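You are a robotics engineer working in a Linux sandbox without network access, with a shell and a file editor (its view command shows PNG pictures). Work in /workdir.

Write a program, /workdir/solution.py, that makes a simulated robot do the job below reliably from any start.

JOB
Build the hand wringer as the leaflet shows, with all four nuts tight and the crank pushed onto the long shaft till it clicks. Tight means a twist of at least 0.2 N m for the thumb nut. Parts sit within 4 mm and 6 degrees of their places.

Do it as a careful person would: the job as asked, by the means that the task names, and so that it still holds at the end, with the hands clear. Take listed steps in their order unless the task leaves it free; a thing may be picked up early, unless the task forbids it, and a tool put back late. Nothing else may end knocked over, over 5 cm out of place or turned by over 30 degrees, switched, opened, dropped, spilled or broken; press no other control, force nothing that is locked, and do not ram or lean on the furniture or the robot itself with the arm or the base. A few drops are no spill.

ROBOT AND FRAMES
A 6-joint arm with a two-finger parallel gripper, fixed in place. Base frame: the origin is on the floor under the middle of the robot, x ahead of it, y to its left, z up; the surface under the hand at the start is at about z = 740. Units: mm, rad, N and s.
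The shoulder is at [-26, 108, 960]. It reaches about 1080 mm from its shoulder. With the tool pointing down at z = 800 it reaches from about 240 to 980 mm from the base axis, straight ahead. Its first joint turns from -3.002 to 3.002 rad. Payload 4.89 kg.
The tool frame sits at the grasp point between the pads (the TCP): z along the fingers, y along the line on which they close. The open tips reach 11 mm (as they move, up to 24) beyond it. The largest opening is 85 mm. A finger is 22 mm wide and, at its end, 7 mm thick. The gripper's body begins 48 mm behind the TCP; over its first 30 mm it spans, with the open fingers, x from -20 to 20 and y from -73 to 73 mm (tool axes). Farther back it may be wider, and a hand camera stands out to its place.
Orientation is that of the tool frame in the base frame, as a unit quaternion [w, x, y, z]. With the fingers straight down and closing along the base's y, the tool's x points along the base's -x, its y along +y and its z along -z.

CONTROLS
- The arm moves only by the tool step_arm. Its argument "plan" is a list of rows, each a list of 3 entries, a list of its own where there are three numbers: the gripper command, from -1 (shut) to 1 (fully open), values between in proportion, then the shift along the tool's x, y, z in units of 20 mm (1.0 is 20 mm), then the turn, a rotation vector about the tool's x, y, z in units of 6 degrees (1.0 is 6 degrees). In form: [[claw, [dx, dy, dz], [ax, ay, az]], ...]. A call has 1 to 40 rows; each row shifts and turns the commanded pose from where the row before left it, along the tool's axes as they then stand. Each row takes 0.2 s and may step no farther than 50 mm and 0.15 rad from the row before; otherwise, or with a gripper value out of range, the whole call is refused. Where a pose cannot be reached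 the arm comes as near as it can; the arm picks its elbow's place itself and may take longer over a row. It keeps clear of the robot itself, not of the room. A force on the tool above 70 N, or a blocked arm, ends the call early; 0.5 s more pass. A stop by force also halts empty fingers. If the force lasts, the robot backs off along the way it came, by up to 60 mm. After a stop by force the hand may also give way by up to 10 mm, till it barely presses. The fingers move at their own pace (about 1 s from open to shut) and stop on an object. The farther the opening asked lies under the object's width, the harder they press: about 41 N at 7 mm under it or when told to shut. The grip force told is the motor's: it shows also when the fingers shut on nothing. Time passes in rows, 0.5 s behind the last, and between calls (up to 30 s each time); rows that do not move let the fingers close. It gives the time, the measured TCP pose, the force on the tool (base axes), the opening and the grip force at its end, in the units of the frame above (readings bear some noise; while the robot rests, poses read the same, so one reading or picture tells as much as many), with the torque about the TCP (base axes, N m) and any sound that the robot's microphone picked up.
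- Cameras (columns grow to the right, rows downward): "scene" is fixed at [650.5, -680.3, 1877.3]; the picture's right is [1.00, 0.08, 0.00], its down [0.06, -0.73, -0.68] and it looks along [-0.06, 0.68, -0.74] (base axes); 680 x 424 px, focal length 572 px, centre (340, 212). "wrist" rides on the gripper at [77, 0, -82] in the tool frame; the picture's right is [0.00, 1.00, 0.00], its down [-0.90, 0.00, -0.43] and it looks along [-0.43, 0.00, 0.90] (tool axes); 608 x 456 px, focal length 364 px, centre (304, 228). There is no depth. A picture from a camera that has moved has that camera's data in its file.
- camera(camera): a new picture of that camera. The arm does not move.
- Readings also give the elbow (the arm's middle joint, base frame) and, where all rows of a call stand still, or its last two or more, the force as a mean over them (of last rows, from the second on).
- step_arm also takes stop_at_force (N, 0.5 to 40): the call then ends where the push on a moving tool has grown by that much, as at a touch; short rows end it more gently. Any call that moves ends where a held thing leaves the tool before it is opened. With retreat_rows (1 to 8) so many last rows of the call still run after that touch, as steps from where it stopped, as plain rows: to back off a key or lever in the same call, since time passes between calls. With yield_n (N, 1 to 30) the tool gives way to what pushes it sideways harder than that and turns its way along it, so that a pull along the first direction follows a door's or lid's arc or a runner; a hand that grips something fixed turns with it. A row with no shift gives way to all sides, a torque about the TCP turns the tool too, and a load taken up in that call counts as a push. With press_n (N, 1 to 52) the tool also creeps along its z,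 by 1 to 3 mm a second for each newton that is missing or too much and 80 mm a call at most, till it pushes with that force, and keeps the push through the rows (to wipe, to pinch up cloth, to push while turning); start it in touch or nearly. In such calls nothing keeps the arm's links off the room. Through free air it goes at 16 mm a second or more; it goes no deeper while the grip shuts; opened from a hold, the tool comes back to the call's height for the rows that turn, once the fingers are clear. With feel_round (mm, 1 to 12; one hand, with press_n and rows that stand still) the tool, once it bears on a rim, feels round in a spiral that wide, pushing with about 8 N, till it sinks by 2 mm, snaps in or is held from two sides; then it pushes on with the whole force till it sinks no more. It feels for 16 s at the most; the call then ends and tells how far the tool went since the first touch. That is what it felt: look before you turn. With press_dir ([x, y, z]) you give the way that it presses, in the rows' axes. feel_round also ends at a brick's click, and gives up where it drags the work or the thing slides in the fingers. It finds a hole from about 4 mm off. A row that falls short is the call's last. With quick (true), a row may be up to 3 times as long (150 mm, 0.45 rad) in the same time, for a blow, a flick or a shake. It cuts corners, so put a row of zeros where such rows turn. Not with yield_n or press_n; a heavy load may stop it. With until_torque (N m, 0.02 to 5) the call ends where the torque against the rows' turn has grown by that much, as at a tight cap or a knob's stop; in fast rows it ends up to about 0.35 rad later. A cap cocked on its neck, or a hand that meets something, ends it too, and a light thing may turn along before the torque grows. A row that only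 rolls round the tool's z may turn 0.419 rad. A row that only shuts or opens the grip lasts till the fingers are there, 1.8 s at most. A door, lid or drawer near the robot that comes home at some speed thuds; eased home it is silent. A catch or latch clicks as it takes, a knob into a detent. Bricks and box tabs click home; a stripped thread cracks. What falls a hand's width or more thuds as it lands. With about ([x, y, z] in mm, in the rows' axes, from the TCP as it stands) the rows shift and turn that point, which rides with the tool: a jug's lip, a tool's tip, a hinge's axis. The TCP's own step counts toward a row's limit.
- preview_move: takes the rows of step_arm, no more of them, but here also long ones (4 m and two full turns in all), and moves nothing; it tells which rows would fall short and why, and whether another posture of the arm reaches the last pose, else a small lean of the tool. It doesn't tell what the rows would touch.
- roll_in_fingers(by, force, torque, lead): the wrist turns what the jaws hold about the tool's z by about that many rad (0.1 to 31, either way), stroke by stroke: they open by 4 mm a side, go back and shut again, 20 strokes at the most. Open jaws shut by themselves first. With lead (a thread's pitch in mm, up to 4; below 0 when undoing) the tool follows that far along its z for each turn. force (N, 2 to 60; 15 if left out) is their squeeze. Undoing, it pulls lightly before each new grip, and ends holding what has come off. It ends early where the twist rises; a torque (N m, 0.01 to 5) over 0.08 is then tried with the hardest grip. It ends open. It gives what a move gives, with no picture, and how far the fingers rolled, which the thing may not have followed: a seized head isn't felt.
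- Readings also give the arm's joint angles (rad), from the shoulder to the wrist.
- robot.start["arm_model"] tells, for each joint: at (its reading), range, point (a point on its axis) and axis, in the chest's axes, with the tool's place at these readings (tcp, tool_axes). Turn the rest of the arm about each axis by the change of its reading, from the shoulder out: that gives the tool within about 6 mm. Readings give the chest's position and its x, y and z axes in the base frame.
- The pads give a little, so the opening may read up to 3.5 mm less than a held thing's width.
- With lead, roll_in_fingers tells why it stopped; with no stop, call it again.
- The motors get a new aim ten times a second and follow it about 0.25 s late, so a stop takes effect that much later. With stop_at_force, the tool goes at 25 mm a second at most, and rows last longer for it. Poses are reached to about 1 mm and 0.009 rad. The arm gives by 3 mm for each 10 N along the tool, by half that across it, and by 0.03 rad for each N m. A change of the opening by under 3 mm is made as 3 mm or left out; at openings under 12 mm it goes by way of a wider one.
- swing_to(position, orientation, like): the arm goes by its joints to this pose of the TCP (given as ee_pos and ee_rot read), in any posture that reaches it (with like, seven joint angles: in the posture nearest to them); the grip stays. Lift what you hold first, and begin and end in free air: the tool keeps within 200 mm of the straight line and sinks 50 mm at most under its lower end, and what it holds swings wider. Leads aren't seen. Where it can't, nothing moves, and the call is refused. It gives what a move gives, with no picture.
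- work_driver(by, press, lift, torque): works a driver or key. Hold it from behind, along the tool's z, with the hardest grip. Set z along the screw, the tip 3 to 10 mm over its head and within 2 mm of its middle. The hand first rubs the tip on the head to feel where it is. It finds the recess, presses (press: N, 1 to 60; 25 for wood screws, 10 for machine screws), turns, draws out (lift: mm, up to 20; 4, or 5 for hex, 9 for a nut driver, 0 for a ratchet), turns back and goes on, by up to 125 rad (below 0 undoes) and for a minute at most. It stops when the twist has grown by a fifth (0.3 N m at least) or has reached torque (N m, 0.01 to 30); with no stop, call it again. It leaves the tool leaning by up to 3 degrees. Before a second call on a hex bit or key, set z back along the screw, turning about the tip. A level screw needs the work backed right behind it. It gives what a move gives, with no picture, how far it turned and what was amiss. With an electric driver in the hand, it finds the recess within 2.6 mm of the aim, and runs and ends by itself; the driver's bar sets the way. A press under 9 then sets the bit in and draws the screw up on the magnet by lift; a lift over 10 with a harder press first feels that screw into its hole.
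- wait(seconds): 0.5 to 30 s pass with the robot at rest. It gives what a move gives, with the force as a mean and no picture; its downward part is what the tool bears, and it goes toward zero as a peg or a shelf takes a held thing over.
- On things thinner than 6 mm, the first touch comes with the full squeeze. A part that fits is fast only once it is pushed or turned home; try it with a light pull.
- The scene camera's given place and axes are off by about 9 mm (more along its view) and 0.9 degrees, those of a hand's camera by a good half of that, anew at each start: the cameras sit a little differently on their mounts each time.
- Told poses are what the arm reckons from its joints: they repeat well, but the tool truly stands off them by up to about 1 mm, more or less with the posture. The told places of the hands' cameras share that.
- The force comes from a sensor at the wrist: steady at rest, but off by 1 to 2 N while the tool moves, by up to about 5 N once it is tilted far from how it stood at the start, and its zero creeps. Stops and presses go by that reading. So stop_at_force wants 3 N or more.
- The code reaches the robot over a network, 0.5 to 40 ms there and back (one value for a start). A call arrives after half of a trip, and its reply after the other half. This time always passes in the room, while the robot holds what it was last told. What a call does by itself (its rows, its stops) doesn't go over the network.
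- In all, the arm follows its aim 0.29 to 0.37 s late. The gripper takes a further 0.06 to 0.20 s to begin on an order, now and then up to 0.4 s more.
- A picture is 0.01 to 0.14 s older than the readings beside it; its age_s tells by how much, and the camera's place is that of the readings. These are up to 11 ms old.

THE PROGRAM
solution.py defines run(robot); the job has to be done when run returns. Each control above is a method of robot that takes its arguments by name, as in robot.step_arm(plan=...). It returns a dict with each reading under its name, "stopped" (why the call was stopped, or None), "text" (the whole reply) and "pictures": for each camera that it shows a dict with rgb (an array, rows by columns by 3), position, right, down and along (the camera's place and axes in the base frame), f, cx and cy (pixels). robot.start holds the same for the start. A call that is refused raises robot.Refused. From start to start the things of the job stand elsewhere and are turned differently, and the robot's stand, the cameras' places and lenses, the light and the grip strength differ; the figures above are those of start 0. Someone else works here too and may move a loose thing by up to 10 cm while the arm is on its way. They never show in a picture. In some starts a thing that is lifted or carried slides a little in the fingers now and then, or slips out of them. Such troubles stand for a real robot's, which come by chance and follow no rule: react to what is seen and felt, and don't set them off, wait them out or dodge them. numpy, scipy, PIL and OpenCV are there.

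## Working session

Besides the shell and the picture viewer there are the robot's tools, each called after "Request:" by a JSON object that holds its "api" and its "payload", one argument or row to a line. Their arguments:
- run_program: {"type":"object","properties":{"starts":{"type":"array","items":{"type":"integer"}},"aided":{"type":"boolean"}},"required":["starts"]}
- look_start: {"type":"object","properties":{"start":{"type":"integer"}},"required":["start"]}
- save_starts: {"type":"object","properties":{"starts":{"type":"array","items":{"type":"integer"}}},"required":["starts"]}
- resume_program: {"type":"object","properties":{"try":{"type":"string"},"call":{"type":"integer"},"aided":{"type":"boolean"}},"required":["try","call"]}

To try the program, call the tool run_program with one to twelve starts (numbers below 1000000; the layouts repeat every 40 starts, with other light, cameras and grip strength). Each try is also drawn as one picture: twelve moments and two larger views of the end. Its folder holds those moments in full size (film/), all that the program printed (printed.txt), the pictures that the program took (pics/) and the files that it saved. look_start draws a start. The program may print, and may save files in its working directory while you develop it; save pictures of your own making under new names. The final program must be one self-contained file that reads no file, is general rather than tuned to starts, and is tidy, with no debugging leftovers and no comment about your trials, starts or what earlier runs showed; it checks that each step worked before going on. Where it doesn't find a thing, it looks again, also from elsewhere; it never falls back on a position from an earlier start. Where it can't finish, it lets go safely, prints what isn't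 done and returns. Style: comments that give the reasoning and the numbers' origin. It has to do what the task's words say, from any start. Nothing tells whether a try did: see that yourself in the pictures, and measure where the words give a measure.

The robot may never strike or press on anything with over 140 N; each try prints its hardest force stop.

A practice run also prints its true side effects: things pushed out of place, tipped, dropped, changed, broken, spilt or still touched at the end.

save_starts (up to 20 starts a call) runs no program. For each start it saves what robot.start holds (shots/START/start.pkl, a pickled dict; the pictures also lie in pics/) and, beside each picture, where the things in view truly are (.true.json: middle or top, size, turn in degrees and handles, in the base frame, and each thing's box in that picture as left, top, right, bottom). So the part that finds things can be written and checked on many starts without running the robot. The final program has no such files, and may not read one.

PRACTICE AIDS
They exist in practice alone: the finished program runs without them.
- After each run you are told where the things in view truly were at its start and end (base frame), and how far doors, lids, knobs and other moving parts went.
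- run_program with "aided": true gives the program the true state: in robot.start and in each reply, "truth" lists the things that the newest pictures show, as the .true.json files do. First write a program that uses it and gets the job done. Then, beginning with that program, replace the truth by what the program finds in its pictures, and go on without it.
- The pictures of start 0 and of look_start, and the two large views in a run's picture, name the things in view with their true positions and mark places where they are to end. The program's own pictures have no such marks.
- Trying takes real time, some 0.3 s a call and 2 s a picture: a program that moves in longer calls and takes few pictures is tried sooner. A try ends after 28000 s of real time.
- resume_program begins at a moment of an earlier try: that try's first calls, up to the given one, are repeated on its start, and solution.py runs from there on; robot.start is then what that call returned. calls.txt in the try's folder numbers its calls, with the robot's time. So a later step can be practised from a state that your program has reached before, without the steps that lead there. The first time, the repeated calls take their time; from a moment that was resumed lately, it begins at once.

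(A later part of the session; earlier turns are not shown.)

```bash
cd /workdir && cat src/30_arm.py src/40_vision.py
```

```text
# --------------------------------------------------------------------------------------------
# The arm: kinematics, the shape of the hand, and moves
# --------------------------------------------------------------------------------------------

DOWN = turn(Y * np.pi)  # fingers down, closing along y, the camera on the -x side
FULL_OPENING = 85.0


def tip_reach(opening):
    """How far the finger tips reach beyond the TCP: they swing on 57 mm links (11 to 24 mm)."""
    return np.sqrt(57.15 ** 2 - (opening / 2 - 4.9) ** 2) - 32.6


@lru_cache(maxsize=None)
def hand_spheres(opening):
    """Spheres (x, y, z, radius) in the tool frame that fill the hand, measured in pictures."""
    half, tip = opening / 2, tip_reach(opening)
    elbow = (half + 25.5, tip - 50)  # where the outer link meets the finger
    crank = (61 + 0.04 * opening, -69 - 0.2 * opening)  # its upper end
    rows = []

    def bar(a, b, half_width, radius):
        """A link from a to b (y, z) on either side."""
        across = max(half_width - radius, 0)
        for y, z in spaced(a, b, 1.2 * radius):
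            for x in spaced([-across], [across], 1.3 * radius)[:, 0]:
                rows.extend([(x, y, z, radius), (x, -y, z, radius)])

    bar((half + 3.6, tip - 3.3), (half + 3.6, tip - 35), 11.3, 3.6)  # pad
    bar((half + 7, tip - 10), (half + 7, tip - 40), 8, 4.5)  # its backing
    bar((half + 8, tip - 45), elbow, 15, 7)
    bar(elbow, crank, 14, 7)
    bar((half + 8, tip - 45), (13, -77), 19.5, 7)  # inner link
    bar((6, -58), (55, -80), 15, 10)  # palm
    bar((6, -76), (50, -92), 16, 13)
    rows += [(x, y, -116, 14) for x, y, _ in ring((0, 0, 0), Z, 25, 12)]  # body, 75 mm across
    rows += [(0, 0, z, 41) for z in range(-140, -250, -18)]
    rows += [(*c, 10) for c in grid((-47, -39), (-8, 8), (-93, -104, -115))]  # box opposite camera
    rows += [(*c, 13) for c in grid((76, 87), (-5, 5), (-95, -107))]  # camera housing
    rows += [(x, 0, z, 9) for x, z in spaced((40, -122), (68, -110), 10)]
    return np.array(rows)


def finger_model(opening):
    """What the fingers hide from the hand camera, 1.5 mm oversize, in the tool frame."""
    half, tip = opening / 2, tip_reach(opening)
    solids = []
    for s in (-1, 1):
        solids.append(box((-12.5, 12.5), (s * (half - 0.8), s * (half + 12)),
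                          (tip + 1.5, tip - 40), "black"))
        solids.append(Solid(np.vstack([
            grid((-16, 16), (s * half, s * (half + 33)), (tip - 38, tip - 55)),
            grid((-21, 21), (s * 5, s * 72), [-75])]), "black"))
    return Model(solids)


class Kinematics:
    """Closed-form kinematics, elbow up, with the link lengths that the robot reports."""

    def __init__(self, start):
        model = start["arm_model"]
        points = np.array(model["point"]) + start["chest position"]
        self.base = points[0]
        sideways = np.array(model["axis"][1])
        self.upper = np.linalg.norm(np.cross(points[3] - points[1], sideways))
        self.fore = np.linalg.norm(points[4] - points[3])
        self.side_near = (points[4] - self.base) @ sideways
        self.side = (points[5] - self.base) @ sideways
        wrist_axis, tool_axis = np.array(model["axis"][5]), np.array(model["axis"][6])
        self.wrist = abs((points[6] - points[5]) @ wrist_axis)
        self.tool = (np.add(model["tcp"], start["chest position"]) - points[5]) @ tool_axis
        # Keep off the joint ends, the stretched elbow and the folded wrist.
        self.limits = np.array(model["range"])[[0, 1, 3, 4, 5, 6]] + (0.1, -0.1)
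        self.limits[2], self.limits[4] = (0.16, 2.6), (0.4, 2.74)

    def joints(self, T, slack=0.0):
        """Joint angles for a tool pose, or None where it is out of reach."""
        z = T[:3, 2]
        wrist = T[:3, 3] - self.tool * z - self.base
        distance = np.hypot(wrist[0], wrist[1])
        if distance < 270 - 400 * slack:  # nearer, the hand meets the robot's own stand
            return None
        pan = np.arctan2(wrist[1], wrist[0]) - np.arcsin(self.side / distance)
        out = np.array([np.cos(pan), np.sin(pan), 0])
        # The second wrist joint's axis is square to the tool's and lies in the arm's plane.
        lean = np.arctan2(z @ out, -z[2])
        link = np.cos(lean) * out + np.sin(lean) * Z
        r, h = wrist @ out - self.wrist * np.cos(lean), wrist[2] - self.wrist * np.sin(lean)
        bend = (r * r + h * h - self.upper ** 2 - self.fore ** 2) / (2 * self.upper * self.fore)
        if abs(bend) > 1 + slack:
            return None
        elbow = np.arccos(min(bend, 1))
        lift = np.arctan2(r, h) - np.arctan2(self.fore * np.sin(elbow),
                                             self.upper + self.fore * np.cos(elbow))
        q = np.array([pan, lift, elbow, lift + elbow + lean,
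                      np.arccos(np.clip(z[1] * out[0] - z[0] * out[1], -1, 1)),
                      np.arctan2(-T[:3, 1] @ -link, T[:3, 0] @ -link)])
        inside = np.all(q > self.limits[:, 0] - slack) and np.all(q < self.limits[:, 1] + slack)
        return q if inside else None

    def links(self, q):
        """The elbow, the first wrist joint, and the directions across the arm and along its end."""
        out = np.array([np.cos(q[0]), np.sin(q[0]), 0])
        across = np.array([-out[1], out[0], 0])
        upper, fore, link = (np.sin(a) * out + np.cos(a) * Z
                             for a in (q[1], q[1] + q[2], q[1] + q[2] - q[3] + np.pi / 2))
        elbow = self.base + self.upper * upper + self.side_near * across
        return elbow, elbow + self.fore * fore, across, link

    def tool_pose(self, q):
        _, wrist, across, link = self.links(q)
        z = np.cos(q[4]) * across + np.sin(q[4]) * np.cross(across, link)
        x = np.sin(q[5]) * np.cross(link, z) - np.cos(q[5]) * link
        at = wrist + (self.side - self.side_near) * across + self.wrist * link + self.tool * z
        return pose(np.c_[x, np.cross(z, x), z], at)

    def spheres(self, q):
        """Spheres that fill the forearm, its wide end and the two wrist links, as measured."""
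        elbow, wrist, across, link = self.links(q)
        along, end = unit(wrist - elbow), wrist - 8 * across
        second = wrist + (self.side - self.side_near) * across
        chains = ((elbow, wrist - 90 * along, 9, 52), (end - 60 * along, end + 5 * along, 3, 68),
                  (wrist + 50 * across, second, 4, 43),
                  (second - 22 * link, second + (self.wrist + 12) * link, 6, 43))
        return np.vstack([np.c_[np.linspace(a, b, count), np.full(count, radius)]
                          for a, b, count, radius in chains])


class Arm:
    """Moves the tool along given poses and keeps the newest readings."""

    MAX_ROWS = 40
    NOISE = np.repeat([0.5, 0.004], 3)  # how far stiction leaves the tool off the commanded pose

    def __init__(self, robot):
        self.robot = robot
        self.kinematics = Kinematics(robot.start)
        self.read(robot.start)
        self.aim, self.doubt = self.T, np.diag(self.NOISE ** 2)  # the commanded pose, its covariance
        self.opening = self.width  # the opening that is asked for
        self.grasp = None  # the opening that was read when the fingers shut on a part
        self.heard = ""

    def read(self, reply):
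        w, x, y, z = reply["ee_rot"]
        self.T = pose(Rotation.from_quat([x, y, z, w]).as_matrix(), reply["ee_pos"])
        self.force = np.array(reply.get("mean force") or reply["contact_force"], float)
        self.torque = np.array(reply["torque"], float)
        self.width, self.squeeze = reply["grip_width"], reply["finger_force"]
        self.stopped, self.text = reply["stopped"], reply["text"]

    def follow(self, poses, **options):
        """One row to each pose. Returns False if a stop ended the move early."""
        for first in range(0, len(poses), self.MAX_ROWS):
            way = [self.aim] + poses[first:first + self.MAX_ROWS]
            claw = float(np.clip(2 * self.opening / FULL_OPENING - 1, -1, 1))
            steps = [inv(A) @ B for A, B in zip(way, way[1:])]
            plan = [[claw, np.round(step[:3, 3] / 20, 7).tolist(),
                     np.round(rotvec(step) / rad(6), 7).tolist()] for step in steps]
            try:
                self.read(self.robot.step_arm(plan=plan, **options))
            except self.robot.Refused as refusal:
                raise Trouble(f"a move was refused ({refusal})") from None
            self.heard += " ".join(line for line in self.text.splitlines() if "heard" in line)
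            kept = self.reckon(way)
            if self.grasp and ("left the tool" in self.text
                               or self.width < self.grasp - min(3, self.grasp / 2)):
                self.grasp = None
                raise Slip("the part has left the fingers")
            if self.stopped or not kept:
                return False
        return True

    def reckon(self, way):
        """Keeps track of the commanded pose, from which the rows count but which is not told.

        A Kalman filter: since rows go along the tool's axes, a tenth of a degree that is reckoned
        wrongly grows to a millimetre on a long move. Returns whether the tool kept to the way.
        """
        self.aim = way[-1]
        if self.stopped:  # it is left on the line of a row, as far along as the tool got
            passed = [(blend(A, B, t), twist(A, B)) for A, B in zip(way, way[1:])
                      for t in np.linspace(0, 1, 11) if np.any(A != B)] or [(self.aim, np.zeros(6))]
            self.aim, row = min(passed, key=lambda p: np.linalg.norm(twist(p[0], self.T) / self.NOISE))
            self.doubt = self.doubt + 9 * np.outer(row, row)
        spreading = np.eye(6)
        spreading[:3, 3:] = np.cross(np.eye(3), self.aim[:3, 3] - way[0][:3, 3]).T
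        self.doubt = spreading @ self.doubt @ spreading.T + np.diag((self.NOISE / 6) ** 2)
        # The arm gives by 0.3 mm for each N and by 0.03 rad for each N m.
        noise = self.NOISE + np.repeat([0.3 * np.linalg.norm(self.force),
                                        0.03 * np.linalg.norm(self.torque)], 3)
        miss, spread = twist(self.aim, self.T), self.doubt + np.diag(noise ** 2)
        if "now the measured one" in self.text or np.any(abs(miss) > 5 * np.sqrt(np.diag(spread))):
            self.aim, self.doubt = self.T, np.diag((2 * noise) ** 2)
            return False
        gain = self.doubt @ np.linalg.inv(spread)
        step, self.doubt = gain @ miss, self.doubt - gain @ self.doubt
        self.aim = pose((turn(step[3:]) @ self.aim)[:3, :3], self.aim[:3, 3] + step[:3])
        return True

    def towards(self, T, step):
        """Poses on the straight way to T, at most step apart."""
        distance, angle = gap(self.aim, T)
        count = max(1, int(np.ceil(max(distance / step, angle / 0.1))))
        return [blend(self.aim, T, (i + 1) / count) for i in range(count)]

    def line(self, T, step=15.0, **options):
        return self.follow(self.towards(T, step) + [T, T], **options)

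    def set_opening(self, opening):
        self.opening, self.grasp = opening, None
        self.follow([self.aim])

    def rest(self, rows=3):
        """Stands still, which gives the force as a mean."""
        self.follow([self.aim] * rows)
# --------------------------------------------------------------------------------------------
# Pictures
# --------------------------------------------------------------------------------------------

def sample(image, pixels, outside=0.0):
    """Bilinear values of an image at pixels given as (..., column and row)."""
    pixels = np.asarray(pixels, np.float32)
    count = pixels[..., 0].size
    width = 1024  # cv2.remap wants a map of moderate sides
    padded = np.zeros(((count // width + 1) * width, 2), np.float32)
    padded[:count] = pixels.reshape(-1, 2)
    values = cv2.remap(image, padded.reshape(-1, width, 2), None, cv2.INTER_LINEAR,
                       borderValue=(outside,) * 3)
    return values.reshape(-1, *image.shape[2:])[:count].reshape(pixels.shape[:-1] + image.shape[2:])


def blur(image, sigma):
    return cv2.GaussianBlur(np.asarray(image, np.float32), (0, 0), sigma)


# Each paint's range of redness, yellowness and lightness (see View.colours). The limits lie midway
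# between the clusters that the parts form in pictures, in light and in shade.
PAINTS = {
    "green": lambda red, yellow, light: (red < -0.15) & (yellow > -0.08),
    "red": lambda red, yellow, light: red > 0.68,
    "brass": lambda red, yellow, light: (red < 0.68) & (yellow > 0.45 + 0.6 * red),
    "tan": lambda red, yellow, light: ((red > -0.06) & (yellow > 0.13) & (yellow < 0.45 + 0.6 * red)
                                       & (red < 0.5 * yellow + 0.03) & (light > -0.7)),
    "brown": lambda red, yellow, light: ((red > 0.13) & (red < 0.68) & (red > 0.5 * yellow + 0.03)
                                         & (light < 0)),
    "white": lambda red, yellow, light: (abs(red) < 0.15) & (yellow < 0.13) & (light > 0.1),
    "cream": lambda red, yellow, light: ((abs(red - 0.03) < 0.08) & (abs(yellow - 0.19) < 0.16)
                                         & (light > 0.17 - 1.5 * yellow)),
    "grey": lambda red, yellow, light: (red > -0.15) & (yellow < -0.045 - 0.15 * light) & (light < -0.2),
    "table": lambda red, yellow, light: (abs(red) < 0.07) & (abs(yellow) < 0.1) & (light > -0.4),
}
HOLED = {"tan": "lower block", "white": "middle block", "brown": "upper block", "red": "buffer",
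         "green": "top bar", "brass": "nut"}


class Mount:
    """How the hand camera truly sits, relative to its told pose."""

    def __init__(self):
        self.error = np.eye(4)


class View:
    """A picture with its camera; for the hand camera also the tool's pose and opening."""

    def __init__(self, picture, mount=None, tool=None, opening=None):
        self.rgb = np.asarray(picture["rgb"], np.uint8)
        self.size = self.rgb.shape[1::-1]
        self.focal = picture["f"]
        self.centre = np.array([picture["cx"], picture["cy"]]) - 0.5  # counted in pixel centres
        u, _, vt = np.linalg.svd(np.c_[picture["right"], picture["down"], picture["along"]])
        self.told = pose(u @ vt, picture["position"])
        self.mount, self.tool, self.opening = mount or Mount(), tool, opening
        self.masks = {}

    @property
    def camera(self):
        return self.told @ self.mount.error

    @property
    def eye(self):
        return self.camera[:3, 3]

    def project(self, points):
        """Pixels and depths of points."""
        local = carry(inv(self.camera), points)
        depth = np.maximum(local[..., 2], 1.0)
        return local[..., :2] / depth[..., None] * self.focal + self.centre, depth

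    def on_level(self, pixels, z):
        """Where the rays through these pixels meet the height z."""
        offsets = (np.asarray(pixels, float) - self.centre) / self.focal
        rays = np.concatenate([offsets, np.ones_like(offsets[..., :1])], -1) @ self.camera[:3, :3].T
        return self.eye + rays * ((z - self.eye[2]) / np.minimum(rays[..., 2], -1e-3))[..., None]

    def outline(self, model, T):
        """The pixels that a model at T covers."""
        covered = np.zeros(self.size[::-1], np.uint8)
        for solid in model.solids:
            pixels, depth = self.project(carry(T, solid.points))
            if np.sum(depth > 8) >= 3:
                corners = np.clip(pixels[depth > 8], -2e4, 2e4) * 16
                cv2.fillConvexPoly(covered, cv2.convexHull(corners.astype(np.int32)), 1, shift=4)
        return covered > 0

    @cached_property
    def free(self):
        """1 where the picture shows something other than the fingers."""
        free = np.ones(self.size[::-1], np.float32)
        if self.tool is not None:
            free[self.outline(finger_model(self.opening), self.tool)] = 0
        free[:2], free[-2:], free[:, :2], free[:, -2:] = 0, 0, 0, 0
        return free

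    def sees(self, points, others=()):
        """Which points are in the picture and not behind the fingers or one of the other things."""
        pixels, depth = self.project(points)
        seen = (sample(self.free, pixels) > 0.99) & (depth > 20)
        for thing in others:
            back = inv(thing.T)
            seen[seen] = ~thing.model.hides(carry(back, points[seen]), carry(back, self.eye))
        return seen

    @cached_property
    def tones(self):
        """The picture on a scale where edges in dark and in bright parts count about alike."""
        return np.log(blur(self.rgb, 0.7) + 40)

    @cached_property
    def colours(self):
        """Redness, yellowness and lightness as log ratios, each counted from the grey table's."""
        r, g, b = np.moveaxis(np.log(blur(self.rgb, 0.8) + 8), -1, 0)
        colours = np.dstack([r - g, g - b, np.maximum(r, g)])
        some = colours[::4, ::4].reshape(-1, 3)
        pale = some[(abs(some[:, 0] - 0.04) < 0.13) & (abs(some[:, 1] - 0.07) < 0.2)]
        if len(pale) < 200:
            pale = some
        table = np.median(pale[pale[:, 2] >= np.percentile(pale[:, 2], 50)], axis=0)
        table[2] = min(table[2], np.log(263) - 0.14)  # in glaring light, white is clipped at 255
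        return colours - table

    def mask(self, paint):
        """1 where the picture has this paint's colour. "line" stands for any fine, sharp detail."""
        if paint not in self.masks:
            if paint == "line":
                shade = self.tones.mean(2)
                detail = blur(abs(shade - blur(shade, 1.5)), 1.2)
                self.masks[paint] = np.clip((detail - 1.5 * np.median(detail)) / 0.015, 0, 1)
            else:
                # Where red and green are both clipped, any pale paint may be meant.
                glare = (self.rgb[..., :2].min(2) > 250) & (paint in ("white", "cream"))
                self.masks[paint] = np.float32(PAINTS[paint](*np.moveaxis(self.colours, -1, 0)) | glare)
        return self.masks[paint]

    @cached_property
    def holes(self):
        """Dark ellipses: rows of column, row, long radius and short radius."""
        value = blur(self.rgb.max(2), 0.7)
        found = []
        for level in (16, 22, 30, 40, 55, 75, 100, 130):
            count, labels, stats, centres = cv2.connectedComponentsWithStats(np.uint8(value < level))
            for i in range(1, count):
                x, y, w, h, area = stats[i]
                if not 10 <= area <= 2000 or min(x, y, self.size[0] - x - w, self.size[1] - y - h) < 3:
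                    continue
                if any(np.hypot(*(centres[i] - hole[:2])) < hole[2] for hole in found):
                    continue
                spread = np.cov(np.nonzero(labels[y:y + h, x:x + w] == i)[::-1]) + np.eye(2) / 12
                squares, axes = np.linalg.eigh(spread)
                filled = area / (4 * np.pi * np.sqrt(squares.prod()))
                if squares[0] > 0.2 * squares[1] and filled > 0.93:
                    hole = trace_ellipse(value, centres[i], 2 * axes * np.sqrt(squares))
                    found += [] if hole is None else [hole]
        return np.array(found).reshape(-1, 4)

    @cached_property
    def marks(self):
        """(kind, pixel) of each hole, named after the paint around it."""
        found = []
        for column, row, long, short in self.holes:
            around = ring((column, row, 0), Z, 0.8 * (long + short), 16)[:, :2]
            shares = {kind: sample(self.mask(paint) * self.free, around).mean()
                      for paint, kind in HOLED.items()}
            kind = max(shares, key=shares.get)
            if shares[kind] > 0.45:
                found.append((kind, np.array([column, row])))
        return found


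def trace_ellipse(value, centre, axes):
    """Follows the rim of a dark spot to a fraction of a pixel; None if it is no clean ellipse."""
    spokes = ring((0, 0, 0), Z, 1, 32)[:, :2] @ axes.T
    radii = np.linalg.norm(spokes, axis=1)[:, None]
    steps = np.arange(-2, 0.8 * radii.max() + 3, 0.25)
    profiles = sample(value, centre + unit(spokes)[:, None] * (radii + steps)[..., None])
    steps = steps[2:-2]
    rise = (profiles[:, 4:] - profiles[:, :-4]) * (steps < 0.6 * radii + 2)
    if np.percentile(rise.max(1), 15) < 4:
        return None
    near_peak = abs(steps - steps[rise.argmax(1)][:, None]) <= 1.5
    weights = np.clip(rise - 0.6 * rise.max(1, keepdims=True), 0, None) * near_peak + 1e-9
    rim = centre + unit(spokes) * (radii + (weights @ steps / weights.sum(1))[:, None])
    middle, sides, angle = cv2.fitEllipse(rim.astype(np.float32))
    radii = np.maximum(np.array(sides) / 2, 0.1)
    local = (rim - middle) @ turn(Z * rad(angle))[:2, :2]
    misfit = (np.linalg.norm(local / radii, axis=1) - 1) * np.sqrt(radii.prod())
    if not np.sqrt(np.mean(misfit ** 2)) < 0.25 + 0.02 * radii.max():
        return None
    return np.r_[middle, radii.max(), radii.min()]
```

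```bash
cd /workdir && cat src/45_finding.py src/50_plan.py
```

```text
# --------------------------------------------------------------------------------------------
# Finding things
# --------------------------------------------------------------------------------------------

def calibrate(views, mount):
    """Sets the camera's mount so that all views see each hole in one place.

    Returns the table's height and the misfit that is left, which is infinite if too few holes
    were seen twice. The priors are the task's figures: some 6 mm and 0.6 degrees.
    """
    marks = [(n, kind, pixel) for n, view in enumerate(views) for kind, pixel in view.marks]
    if len(marks) < 20:
        return TABLE_Z, np.inf
    number, kinds = np.array([m[0] for m in marks]), np.array([m[1] for m in marks])
    rays = np.array([np.r_[(pixel - views[n].centre) / views[n].focal, 1] for n, _, pixel in marks])
    told = np.array([view.told for view in views])[number]
    heights = np.array([HEIGHT[kind] for kind in kinds])
    spread = np.array([6, 6, 6, 0.012, 0.012, 0.012, 1.0])

    def places(p):
        cameras = told @ shift(p[:3]) @ turn(p[3:6])
        sights = np.einsum("nij,nj->ni", cameras[:, :3, :3], rays)
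        ranges = (TABLE_Z + p[6] + heights - cameras[:, 2, 3]) / np.minimum(sights[:, 2], -0.1)
        return cameras[:, :2, 3] + sights[:, :2] * ranges[:, None], ranges

    p = np.zeros(7)
    for gate in (35.0, 15.0, 6.0, 3.0):
        points, ranges = places(p)
        apart = np.linalg.norm(points[:, None] - points, axis=2)
        apart[(kinds[:, None] != kinds) | (number[:, None] == number)] = np.inf
        pairs = np.array([(i, j) for i, j in zip(*np.nonzero(np.triu(apart < gate)))
                          if apart[i, j] == apart[i, number == number[j]].min()
                          == apart[j, number == number[i]].min()])
        if len(pairs) < 25:
            return TABLE_Z, np.inf
        # Half a pixel in each view, and the arm's own error, which differs with the posture.
        noise = np.hypot(np.hypot(*ranges[pairs].T) / 700, 0.4)[:, None]

        def misfit(scaled):
            points = places(scaled * spread)[0]
            return np.r_[((points[pairs[:, 0]] - points[pairs[:, 1]]) / noise).ravel(), scaled]

        result = least_squares(misfit, p / spread, loss="soft_l1", f_scale=1.0)
        p = result.x * spread
    mount.error = shift(p[:3]) @ turn(p[3:6])
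    return TABLE_Z + p[6], np.sqrt(np.mean(result.fun ** 2))


class Contour:
    """The edges of a model that one view should show, and the edges that it does show near them."""

    def __init__(self, model, T, view, others, reach):
        place, direction, first, second, weight, paint = model.edges
        eye = carry(inv(T), view.eye)
        sight = unit(eye - place)
        a, b = (first * sight).sum(1), (second * sight).sum(1)
        crease = (a > 0.1) & (b > 0.1) & ((first * second).sum(1) < 0.85)
        keep = np.where(paint == "hole", a > 0.25, (a * b < 0) | crease)
        keep &= abs((direction * sight).sum(1)) < 0.95
        keep[keep] = view.sees(carry(T, place[keep]), others)
        keep[keep] = ~model.hides(place[keep], eye)
        self.view, self.place = view, place[keep]
        self.weight = (weight * np.where(crease & (paint != "hole"), 0.5, 1.0))[keep]
        if not keep.any():
            return
        self.pixels, depth = view.project(carry(T, self.place))
        along = unit(view.project(carry(T, self.place + 0.1 * direction[keep]))[0] - self.pixels)
        self.normal = along[:, ::-1] * (1, -1)
        self.scale = view.focal / depth  # pixels for a millimetre
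        span = min(2.2 * reach * self.scale.max() + 4, 70)
        steps = np.arange(-span, span, 0.5)
        across = self.pixels[:, None] + self.normal[:, None] * steps[:, None]
        profile = sum(sample(view.tones, across + side * along[:, None]) for side in (-1, 0, 1)) / 3
        rise = np.linalg.norm(profile[:, 2:] - profile[:, :-2], axis=2)
        free = sample(view.free, across) > 0.99
        before, at, after = rise[:, :-2], rise[:, 1:-1], rise[:, 2:]
        peak = (at >= before) & (at > after) & free[:, 4:] & free[:, :-4]
        # Grain gives steps of up to 0.02; from 0.15 on, an edge is beyond doubt.
        self.strength = np.clip((at - 0.02) / 0.13, 0, 1) * peak
        self.offset = steps[2:-2] + 0.25 * (before - after) / np.minimum(before - 2 * at + after, -1e-6)
        best = np.argsort(-self.strength / (1 + abs(steps[2:-2]) / span), axis=1)[:, :6]
        self.strength, self.offset = (np.take_along_axis(values, best, 1)
                                      for values in (self.strength, self.offset))

    def moved(self, T):
        """How far each sample has gone along its normal, in pixels, with the model at T."""
        return ((self.view.project(carry(T, self.place))[0] - self.pixels) * self.normal).sum(1)

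    def pull(self, T, reach):
        """Each sample's way to the edges within about reach (mm), and how sure that is."""
        way = self.offset - self.moved(T)[:, None]
        width = np.hypot(reach * self.scale, 0.8)[:, None]
        weights = self.strength * np.exp(-0.5 * (way / width) ** 2)
        total = weights.sum(1) + 1e-9
        return (weights * way).sum(1) / total, total / (total + 0.15)

    def slopes(self, T):
        """Pixels along the normals for a small shift and turn of the model in its own axes."""
        back = inv(self.view.camera) @ T
        local = carry(back, self.place)
        gradient = np.c_[self.normal, -(self.normal * local[:, :2]).sum(1) / local[:, 2]]
        gradient = (gradient * self.view.focal / local[:, 2:]) @ back[:3, :3]
        return np.c_[gradient, np.cross(self.place, gradient)]


# How freely a fit may shift and turn a thing (mm and rad).
ON_TABLE, ANYHOW = (10, 10, 0, 0, 0, 0.2), (10, 10, 10, 0.2, 0.2, 0.2)


def fit(model, T, views, others=(), reach=3.0, freedom=ON_TABLE, axes=np.eye(4)):
    """Pulls a model onto the edges in the views. Returns its pose and the share of edges found.

    freedom holds the spread to expect along and about the axes (a pose in the model's frame).
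    """
    R, origin = axes[:3, :3], axes[:3, 3]
    basis = np.block([[R, np.cross(origin, R.T).T], [np.zeros((3, 3)), R]]) * np.array(freedom)
    state = np.zeros(6)
    for stage in (reach, reach / 3, 0.25):
        contours = [Contour(model, T, view, others, stage) for view in views]
        contours = [contour for contour in contours if len(contour.place)]
        if not contours:
            return T, 0.0
        for width in stage * np.array([1, 1, 0.8, 0.6, 0.45, 0.35]):
            matrix, vector = np.eye(6), -state
            for contour in contours:
                way, sure = contour.pull(T, width)
                slopes = contour.slopes(T) @ basis
                # Neighbouring samples err alike, so each counts as if it were 2 pixels off.
                weighted = slopes.T * sure * contour.weight / 4
                matrix, vector = matrix + weighted @ slopes, vector + weighted @ way
            step = np.linalg.solve(matrix, vector)
            state, move = state + step, basis @ step
            T = T @ shift(move[:3]) @ turn(move[3:])
    found = sum(contour.pull(T, 0.25)[1] @ contour.weight for contour in contours)
    return T, found / (sum(contour.weight.sum() for contour in contours) + 3)


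def ranked(fits):
    return sorted(fits, key=lambda found: -found[1])


def best_of(fits):
    return ranked(fits)[0]


def painted(model, T, views, others=()):
    """The share of a model's visible skin that has its paint; 1 if too little of it is seen."""
    points, normals, paints = (values[::1 + len(model.skin[0]) // 1200] for values in model.skin)
    right = seen = 0
    for view in views:
        eye = carry(inv(T), view.eye)
        # The white sides turn as grey as the table, so only faces that look up count.
        keep = ((normals * unit(eye - points)).sum(1) > 0.25) & (normals @ T[2, :3] > 0.3)
        keep &= np.isin(paints, list(PAINTS))
        keep[keep] = view.sees(carry(T, points[keep]), others)
        keep[keep] = ~model.hides(points[keep], eye)
        for paint in set(paints[keep]):
            pixels = view.project(carry(T, points[keep & (paints == paint)]))[0]
            right, seen = right + sample(view.mask(paint), pixels).sum(), seen + len(pixels)
    return right / seen if seen >= 8 else 1.0


def probes_of(model, rest):
    """Spots (point, paint, weight) where a model in this resting pose has its paints, and spots
    9 mm around it where it has not."""
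    points, normals, paints = model.skin
    points = carry(rest, points)
    up = (normals @ rest[2, :3] > 0.5) & np.isin(paints, list(PAINTS) + ["line"])
    lo, hi = points.min(0) - 12, points.max(0) + 12
    around = grid(np.arange(lo[0], hi[0], 3), np.arange(lo[1], hi[1], 3))
    around = around[abs(cKDTree(points[:, :2]).query(around)[0] - 9) < 1.5]
    distance, nearest = cKDTree(points[up, :2]).query(around)
    around, nearest = around[distance < 16], nearest[distance < 16]
    generator, probes = np.random.default_rng(0), []
    for spots, names, sign in ((points[up], paints[up], 1),
                               (np.c_[around, points[up][nearest, 2]], paints[up][nearest], -0.7)):
        chosen = generator.permutation(len(spots))[:90]
        probes += [(spots[i], names[i], sign / len(chosen)) for i in chosen]
    return probes


def leaflet_probes():
    """The frames of the leaflet's panels, and the calm just outside the card."""
    along, up = np.arange(-195, 196, 15), np.arange(19, 272, 22)
    lines = np.vstack([grid(along, PANEL_ROWS), grid(PANEL_COLUMNS, up)])
    calm = np.vstack([grid(along, [-16]), grid((-230, 230), up)])
    return [(X * x + LEAFLET_UP * slant, "line", weight / len(spots))
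            for spots, weight in ((lines, 1), (calm, -0.5)) for x, slant in spots]


def sweep(probes, views, known, area, yaws, count, cell=5.0):
    """Tries the probes at each place and yaw in an area; returns the best poses with their scores.

    The area is a pose on the table with half the length and half the width of a rectangle.
    """
    origin, spans = area[0], (np.array(area[1:]) / cell).astype(int)
    margin = int(max(np.hypot(*point[:2]) for point, _, _ in probes) / cell) + 2
    xs, ys = (np.arange(-span - margin, span + margin + 1) * cell for span in spans)
    floor = carry(origin, grid(xs, ys, [0]))
    layers, frees = {}, [view.free.copy() for view in views]
    for view, free in zip(views, frees):  # what is already explained does not count
        for thing in known:
            free[cv2.dilate(np.uint8(view.outline(thing.model, thing.T)), np.ones((5, 5))) > 0] = 0

    def layer(paint, height):
        """How much of the paint the views show at this height, as a map."""
        key = paint, round(height / 6) * 6
        if key not in layers:
            total, seen = 0, 0.3
            for view, free in zip(views, frees):
                pixels = view.project(floor + Z * key[1])[0]
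                counts = sample(free, pixels)
                total, seen = total + counts * sample(view.mask(paint), pixels), seen + counts
            layers[key] = (total / seen).reshape(len(xs), len(ys))
        return layers[key]

    length, width = 2 * spans + 1
    scores = np.zeros((len(yaws), length, width), np.float32)
    for score, yaw in zip(scores, yaws):
        rotation = turn(Z * yaw)[:2, :2]
        for point, paint, weight in probes:
            i, j = np.round(rotation @ point[:2] / cell).astype(int) + margin
            score += np.float32(weight) * layer(paint, point[2])[i:i + length, j:j + width]
    best = []
    for _ in range(count):
        k, i, j = np.unravel_index(scores.argmax(), scores.shape)
        best.append((origin @ flat(xs[i + margin], ys[j + margin], 0, yaws[k]), scores[k, i, j]))
        near, alike = int(30 / cell), np.cos(yaws - yaws[k]) > np.cos(rad(25))
        scores[alike, max(i - near, 0):i + near + 1, max(j - near, 0):j + near + 1] = -1
    return best


def from_holes(kind, views, table):
    """Poses that would explain the holes that the views show in parts of this kind."""
    spots = []
    for view in views:
        for pixel in [pixel for name, pixel in view.marks if name == kind]:
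            spot = view.on_level(pixel, table + HEIGHT[kind])
            if all(np.linalg.norm(spot - other) > 3 for other in spots):
                spots.append(spot)
    if kind in ("nut", "buffer"):
        return [flat(x, y, table, 0) for x, y, _ in spots]
    poses = []
    for a, b in itertools.combinations(spots, 2):
        if abs(np.linalg.norm(b - a) - 2 * STUD_Y) < 3:
            pair = flat(*(a + b)[:2] / 2, table, np.arctan2(*(b - a)[1::-1]))
            poses += [pair] if kind in BLOCKS else [pair @ flat(0, s * STUD_X, 0, np.pi / 2)
                                                    for s in (-1, 1)]
    return poses
# --------------------------------------------------------------------------------------------
# Keeping clear
# --------------------------------------------------------------------------------------------

LIFT = 35.0  # how high a part is lifted to be carried


class Room:
    """The things that a move has to keep clear of, and the part that the fingers hold."""

    SLACK = 0.17  # a move may begin beyond the joint limits that plans keep to, even fully stretched

    def __init__(self, kinematics, things, table, floor=None):
        """floor: a height to keep the whole hand above."""
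        self.kinematics, self.table, self.floor = kinematics, table, floor
        skins = [carry(thing.T, thing.model.skin[0]) for thing in things]
        self.tree = cKDTree(np.vstack(skins + [np.zeros((1, 3))]), balanced_tree=False)
        self.hand = hand_spheres(FULL_OPENING)

    def using(self, opening, load=None, in_hand=None):
        """The same room for a hand with this opening, and with a model at a pose in the tool frame."""
        room = copy.copy(self)
        room.hand = hand_spheres(round(opening))
        if load is not None:
            points = carry(in_hand, load.skin[0])
            points = points[np.unique(np.round(points / 6), axis=0, return_index=True)[1]]
            room.hand = np.vstack([room.hand, np.c_[points, np.full(len(points), 1.0)]])
        return room

    def clearance(self, T, slack=0.0, enough=30.0):
        """The least gap at this tool pose, up to what is enough; far below zero out of reach."""
        q = self.kinematics.joints(T, slack)
        if q is None:
            return -1000.0
        spheres = np.vstack([np.c_[carry(T, self.hand[:, :3]), self.hand[:, 3]],
                             self.kinematics.spheres(q)])
        above = spheres[:, 2] - spheres[:, 3] - (self.floor or self.table)
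        # Pads and load work right at the table, whose height is known far better than a thing's place.
        above[spheres[:, 3] < 5] += 10
        least, sizes = min(above.min(), enough), np.digitize(spheres[:, 3], (5, 16))
        for size in range(3):  # by size, since the search is the faster the shorter its reach
            centres, radii = np.hsplit(spheres[sizes == size], [3])
            distances = self.tree.query(centres, distance_upper_bound=max(least + radii.max(), 0.1))[0]
            least = min(least, (distances - radii[:, 0]).min())
        return least

    def is_clear(self, T, margin, slack=0.0):
        return self.clearance(T, slack, margin) >= margin

    def raised(self, T, height):
        """The pose lifted to a height, and drawn towards the base as far as the reach demands."""
        lifted = shift(Z * max(height - T[2, 3], 0)) @ T
        inwards = unit((self.kinematics.base - T[:3, 3]) * (1, 1, 0))
        for drawn in range(0, 300, 15):
            if self.kinematics.joints(shift(inwards * drawn) @ lifted) is not None:
                return shift(inwards * drawn) @ lifted
        return lifted

    def lowered(self, T, spot, height):
        """The pose over a spot, with the lowest point of hand and load at a height over the table."""
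        lowest = (self.hand[:, :3] @ T[2, :3] - self.hand[:, 3]).min()
        return pose(T[:3, :3], (*spot[:2], self.table + height - lowest))

    def halfway(self, A, B):
        """The pose midway between two, turned as the joints go."""
        qa, qb = (self.kinematics.joints(T, self.SLACK) for T in (A, B))
        middle = blend(A, B, 0.5)
        if qa is not None and qb is not None:
            middle[:3, :3] = self.kinematics.tool_pose((qa + qb) / 2)[:3, :3]
        return middle

    def escape(self, T):
        """Poses that lead out of a tight spot: up, and aside to where the gap is widest."""
        way, steps = [T], 15 * unit(grid((-1, 0, 1), (-1, 0, 1), (0, 1)))
        for _ in range(20):
            way.append(max((shift(step) @ way[-1] for step in steps),
                           key=lambda P: self.clearance(P) + 0.1 * min(P[2, 3], self.table + 260)))
        return way[2::2]

    def leg(self, A, B, step):
        """Poses from A to B, slow at both ends so that the lagging arm cuts no corner; or None."""
        distance, angle = gap(A, B)
        if distance < 0.5 and angle < 0.005:
            return []
        qa, qb = self.kinematics.joints(A, self.SLACK), self.kinematics.joints(B, 0.09)
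        if qa is None or qb is None:
            return None
        least = max(distance / step, abs(qb - qa).max() / 0.12)
        # Straight if the reach allows, else as the joints go; in more rows if some are too long.
        for bowed, more in itertools.product((False, True), (1, 1.2, 1.5, 2.2)):
            speeds = np.r_[0.35, 0.7, np.ones(int(least * more)), 0.7, 0.35]
            poses = []
            for t in np.cumsum(speeds)[:-1] / speeds.sum():
                T = self.kinematics.tool_pose(qa + t * (qb - qa))
                poses.append(T if bowed else pose(T[:3, :3], A[:3, 3] + t * (B - A)[:3, 3]))
            if (all(self.kinematics.joints(T, 0.05) is not None for T in poses)
                    and all(np.all(np.less(gap(a, b), (step + 1, 0.14)))
                            for a, b in zip([A] + poses, poses + [B]))):
                return poses + [B]
        return None


class Route:
    """The search for a clear way from A to B."""

    def __init__(self, room, A, B):
        self.room, self.A, self.B = room, A, B
        self.ends = [(T, room.clearance(T, room.SLACK)) for T in (A, B)]

    def clear(self, T, margin):
        """Near its ends the way cannot be clearer than they are."""
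        allowed = [clearance - 1 + 0.1 * np.linalg.norm((T - end)[:3, 3]) for end, clearance in self.ends]
        return self.room.is_clear(T, min(margin, *allowed), self.room.SLACK)

    def through(self, vias, margin, step):
        """Poses that lead from the first via through the others, or None if that is not clear."""
        if not all(self.clear(T, margin) for T in vias):
            return None
        poses = vias[:1]
        for a, b in zip(vias, vias[1:]):
            leg = self.room.leg(a, b, step)
            if leg is None:
                return None
            for T in leg:
                distance, angle = gap(poses[-1], T)
                count = int((distance + 150 * angle) / 22) + 1
                if not all(self.clear(blend(poses[-1], T, (i + 1) / count), margin) for i in range(count)):
                    return None
                poses.append(T)
        return poses[1:]

    def overhead(self, step):
        """A way that passes over whatever is in between, or None."""
        room, A, B = self.room, self.A, self.B

        def escapes():
            yield [A], [B]
            yield room.escape(A), [B]
            yield room.escape(A), room.escape(B)[::-1]

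        def ways():
            # Longer ways pass over the height of any loose part, since one may have been moved.
            near = np.linalg.norm((A - B)[:2, 3]) < 40
            yield [] if near else [room.raised(T, room.table + 100) for T in (A, B)]
            for out, home in escapes():
                top = max(out[-1][2, 3], home[0][2, 3])
                for height in [top] + [h for h in room.table + np.arange(130, 460, 40) if h > top]:
                    yield out + [room.raised(out[-1], height), room.raised(home[0], height)] + home
            generator = np.random.default_rng(0)
            for _ in range(40):  # detours at random
                yield [room.raised(shift(generator.normal(0, 40, 3) * (1, 1, 0)) @ T,
                                   room.table + generator.uniform(200, 450)) for T in (A, B)]

        found = (self.through([A, *vias, B], margin, step) for margin in (18, 8) for vias in ways())
        return next((poses for poses in found if poses is not None), None)

    def low(self, inland):
        """A way on which a load stays low till it is beside its goal, or None. What slips from a
        few centimetres stays where it lands; from the studs' height it may bounce off the table.

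        inland tells how far spots lie from the table's edge.
        """
        room, A, B = self.room, self.A, self.B
        if A[2, 3] > room.lowered(A, A[:3, 3], 2 * LIFT)[2, 3]:
            return None
        # The foot is where the load rises: near the goal, and the farther inland the higher it goes.
        feet = np.vstack([B[:3, 3]] + [ring(B[:3, 3], Z, radius, 16) for radius in range(50, 260, 40)])
        rise = max(B[2, 3] - room.lowered(B, B[:3, 3], LIFT)[2, 3], 0) / 50
        risks = (np.linalg.norm((feet - A[:3, 3])[:, :2], axis=1)
                 + (1.5 + rise) * np.linalg.norm(feet - B[:3, 3], axis=1)
                 + rise * np.maximum(300 - inland(feet), 0))

        def rises():
            for foot in feet[np.argsort(risks)]:
                for height in (LIFT, 2 * LIFT):
                    bottom = room.lowered(B, foot, height)
                    top = pose(B[:3, :3], (*foot[:2], max(bottom[2, 3], B[2, 3])))
                    poses = self.through([bottom, top, B], 10, 36)
                    if poses is not None:
                        yield bottom, height, poses

        for bottom, height, poses in itertools.islice(rises(), 24):
            start = room.raised(A, A[2, 3] + height - LIFT)
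            half = room.halfway(start, bottom)
            aside = np.cross(Z, unit(bottom[:3, 3] - A[:3, 3]))
            bends = [room.lowered(half, half[:3, 3] + aside * offset, height)
                     for offset in (80, -80, 160, -160, 260, -260)]
            for vias in [[]] + [[bend] for bend in bends if inland(bend[:3, 3]) > 90]:
                along = self.through([A, start, *vias, bottom], 10, 22)  # what falls rolls on at this pace
                if along is not None:
                    return along + poses
        return None
```

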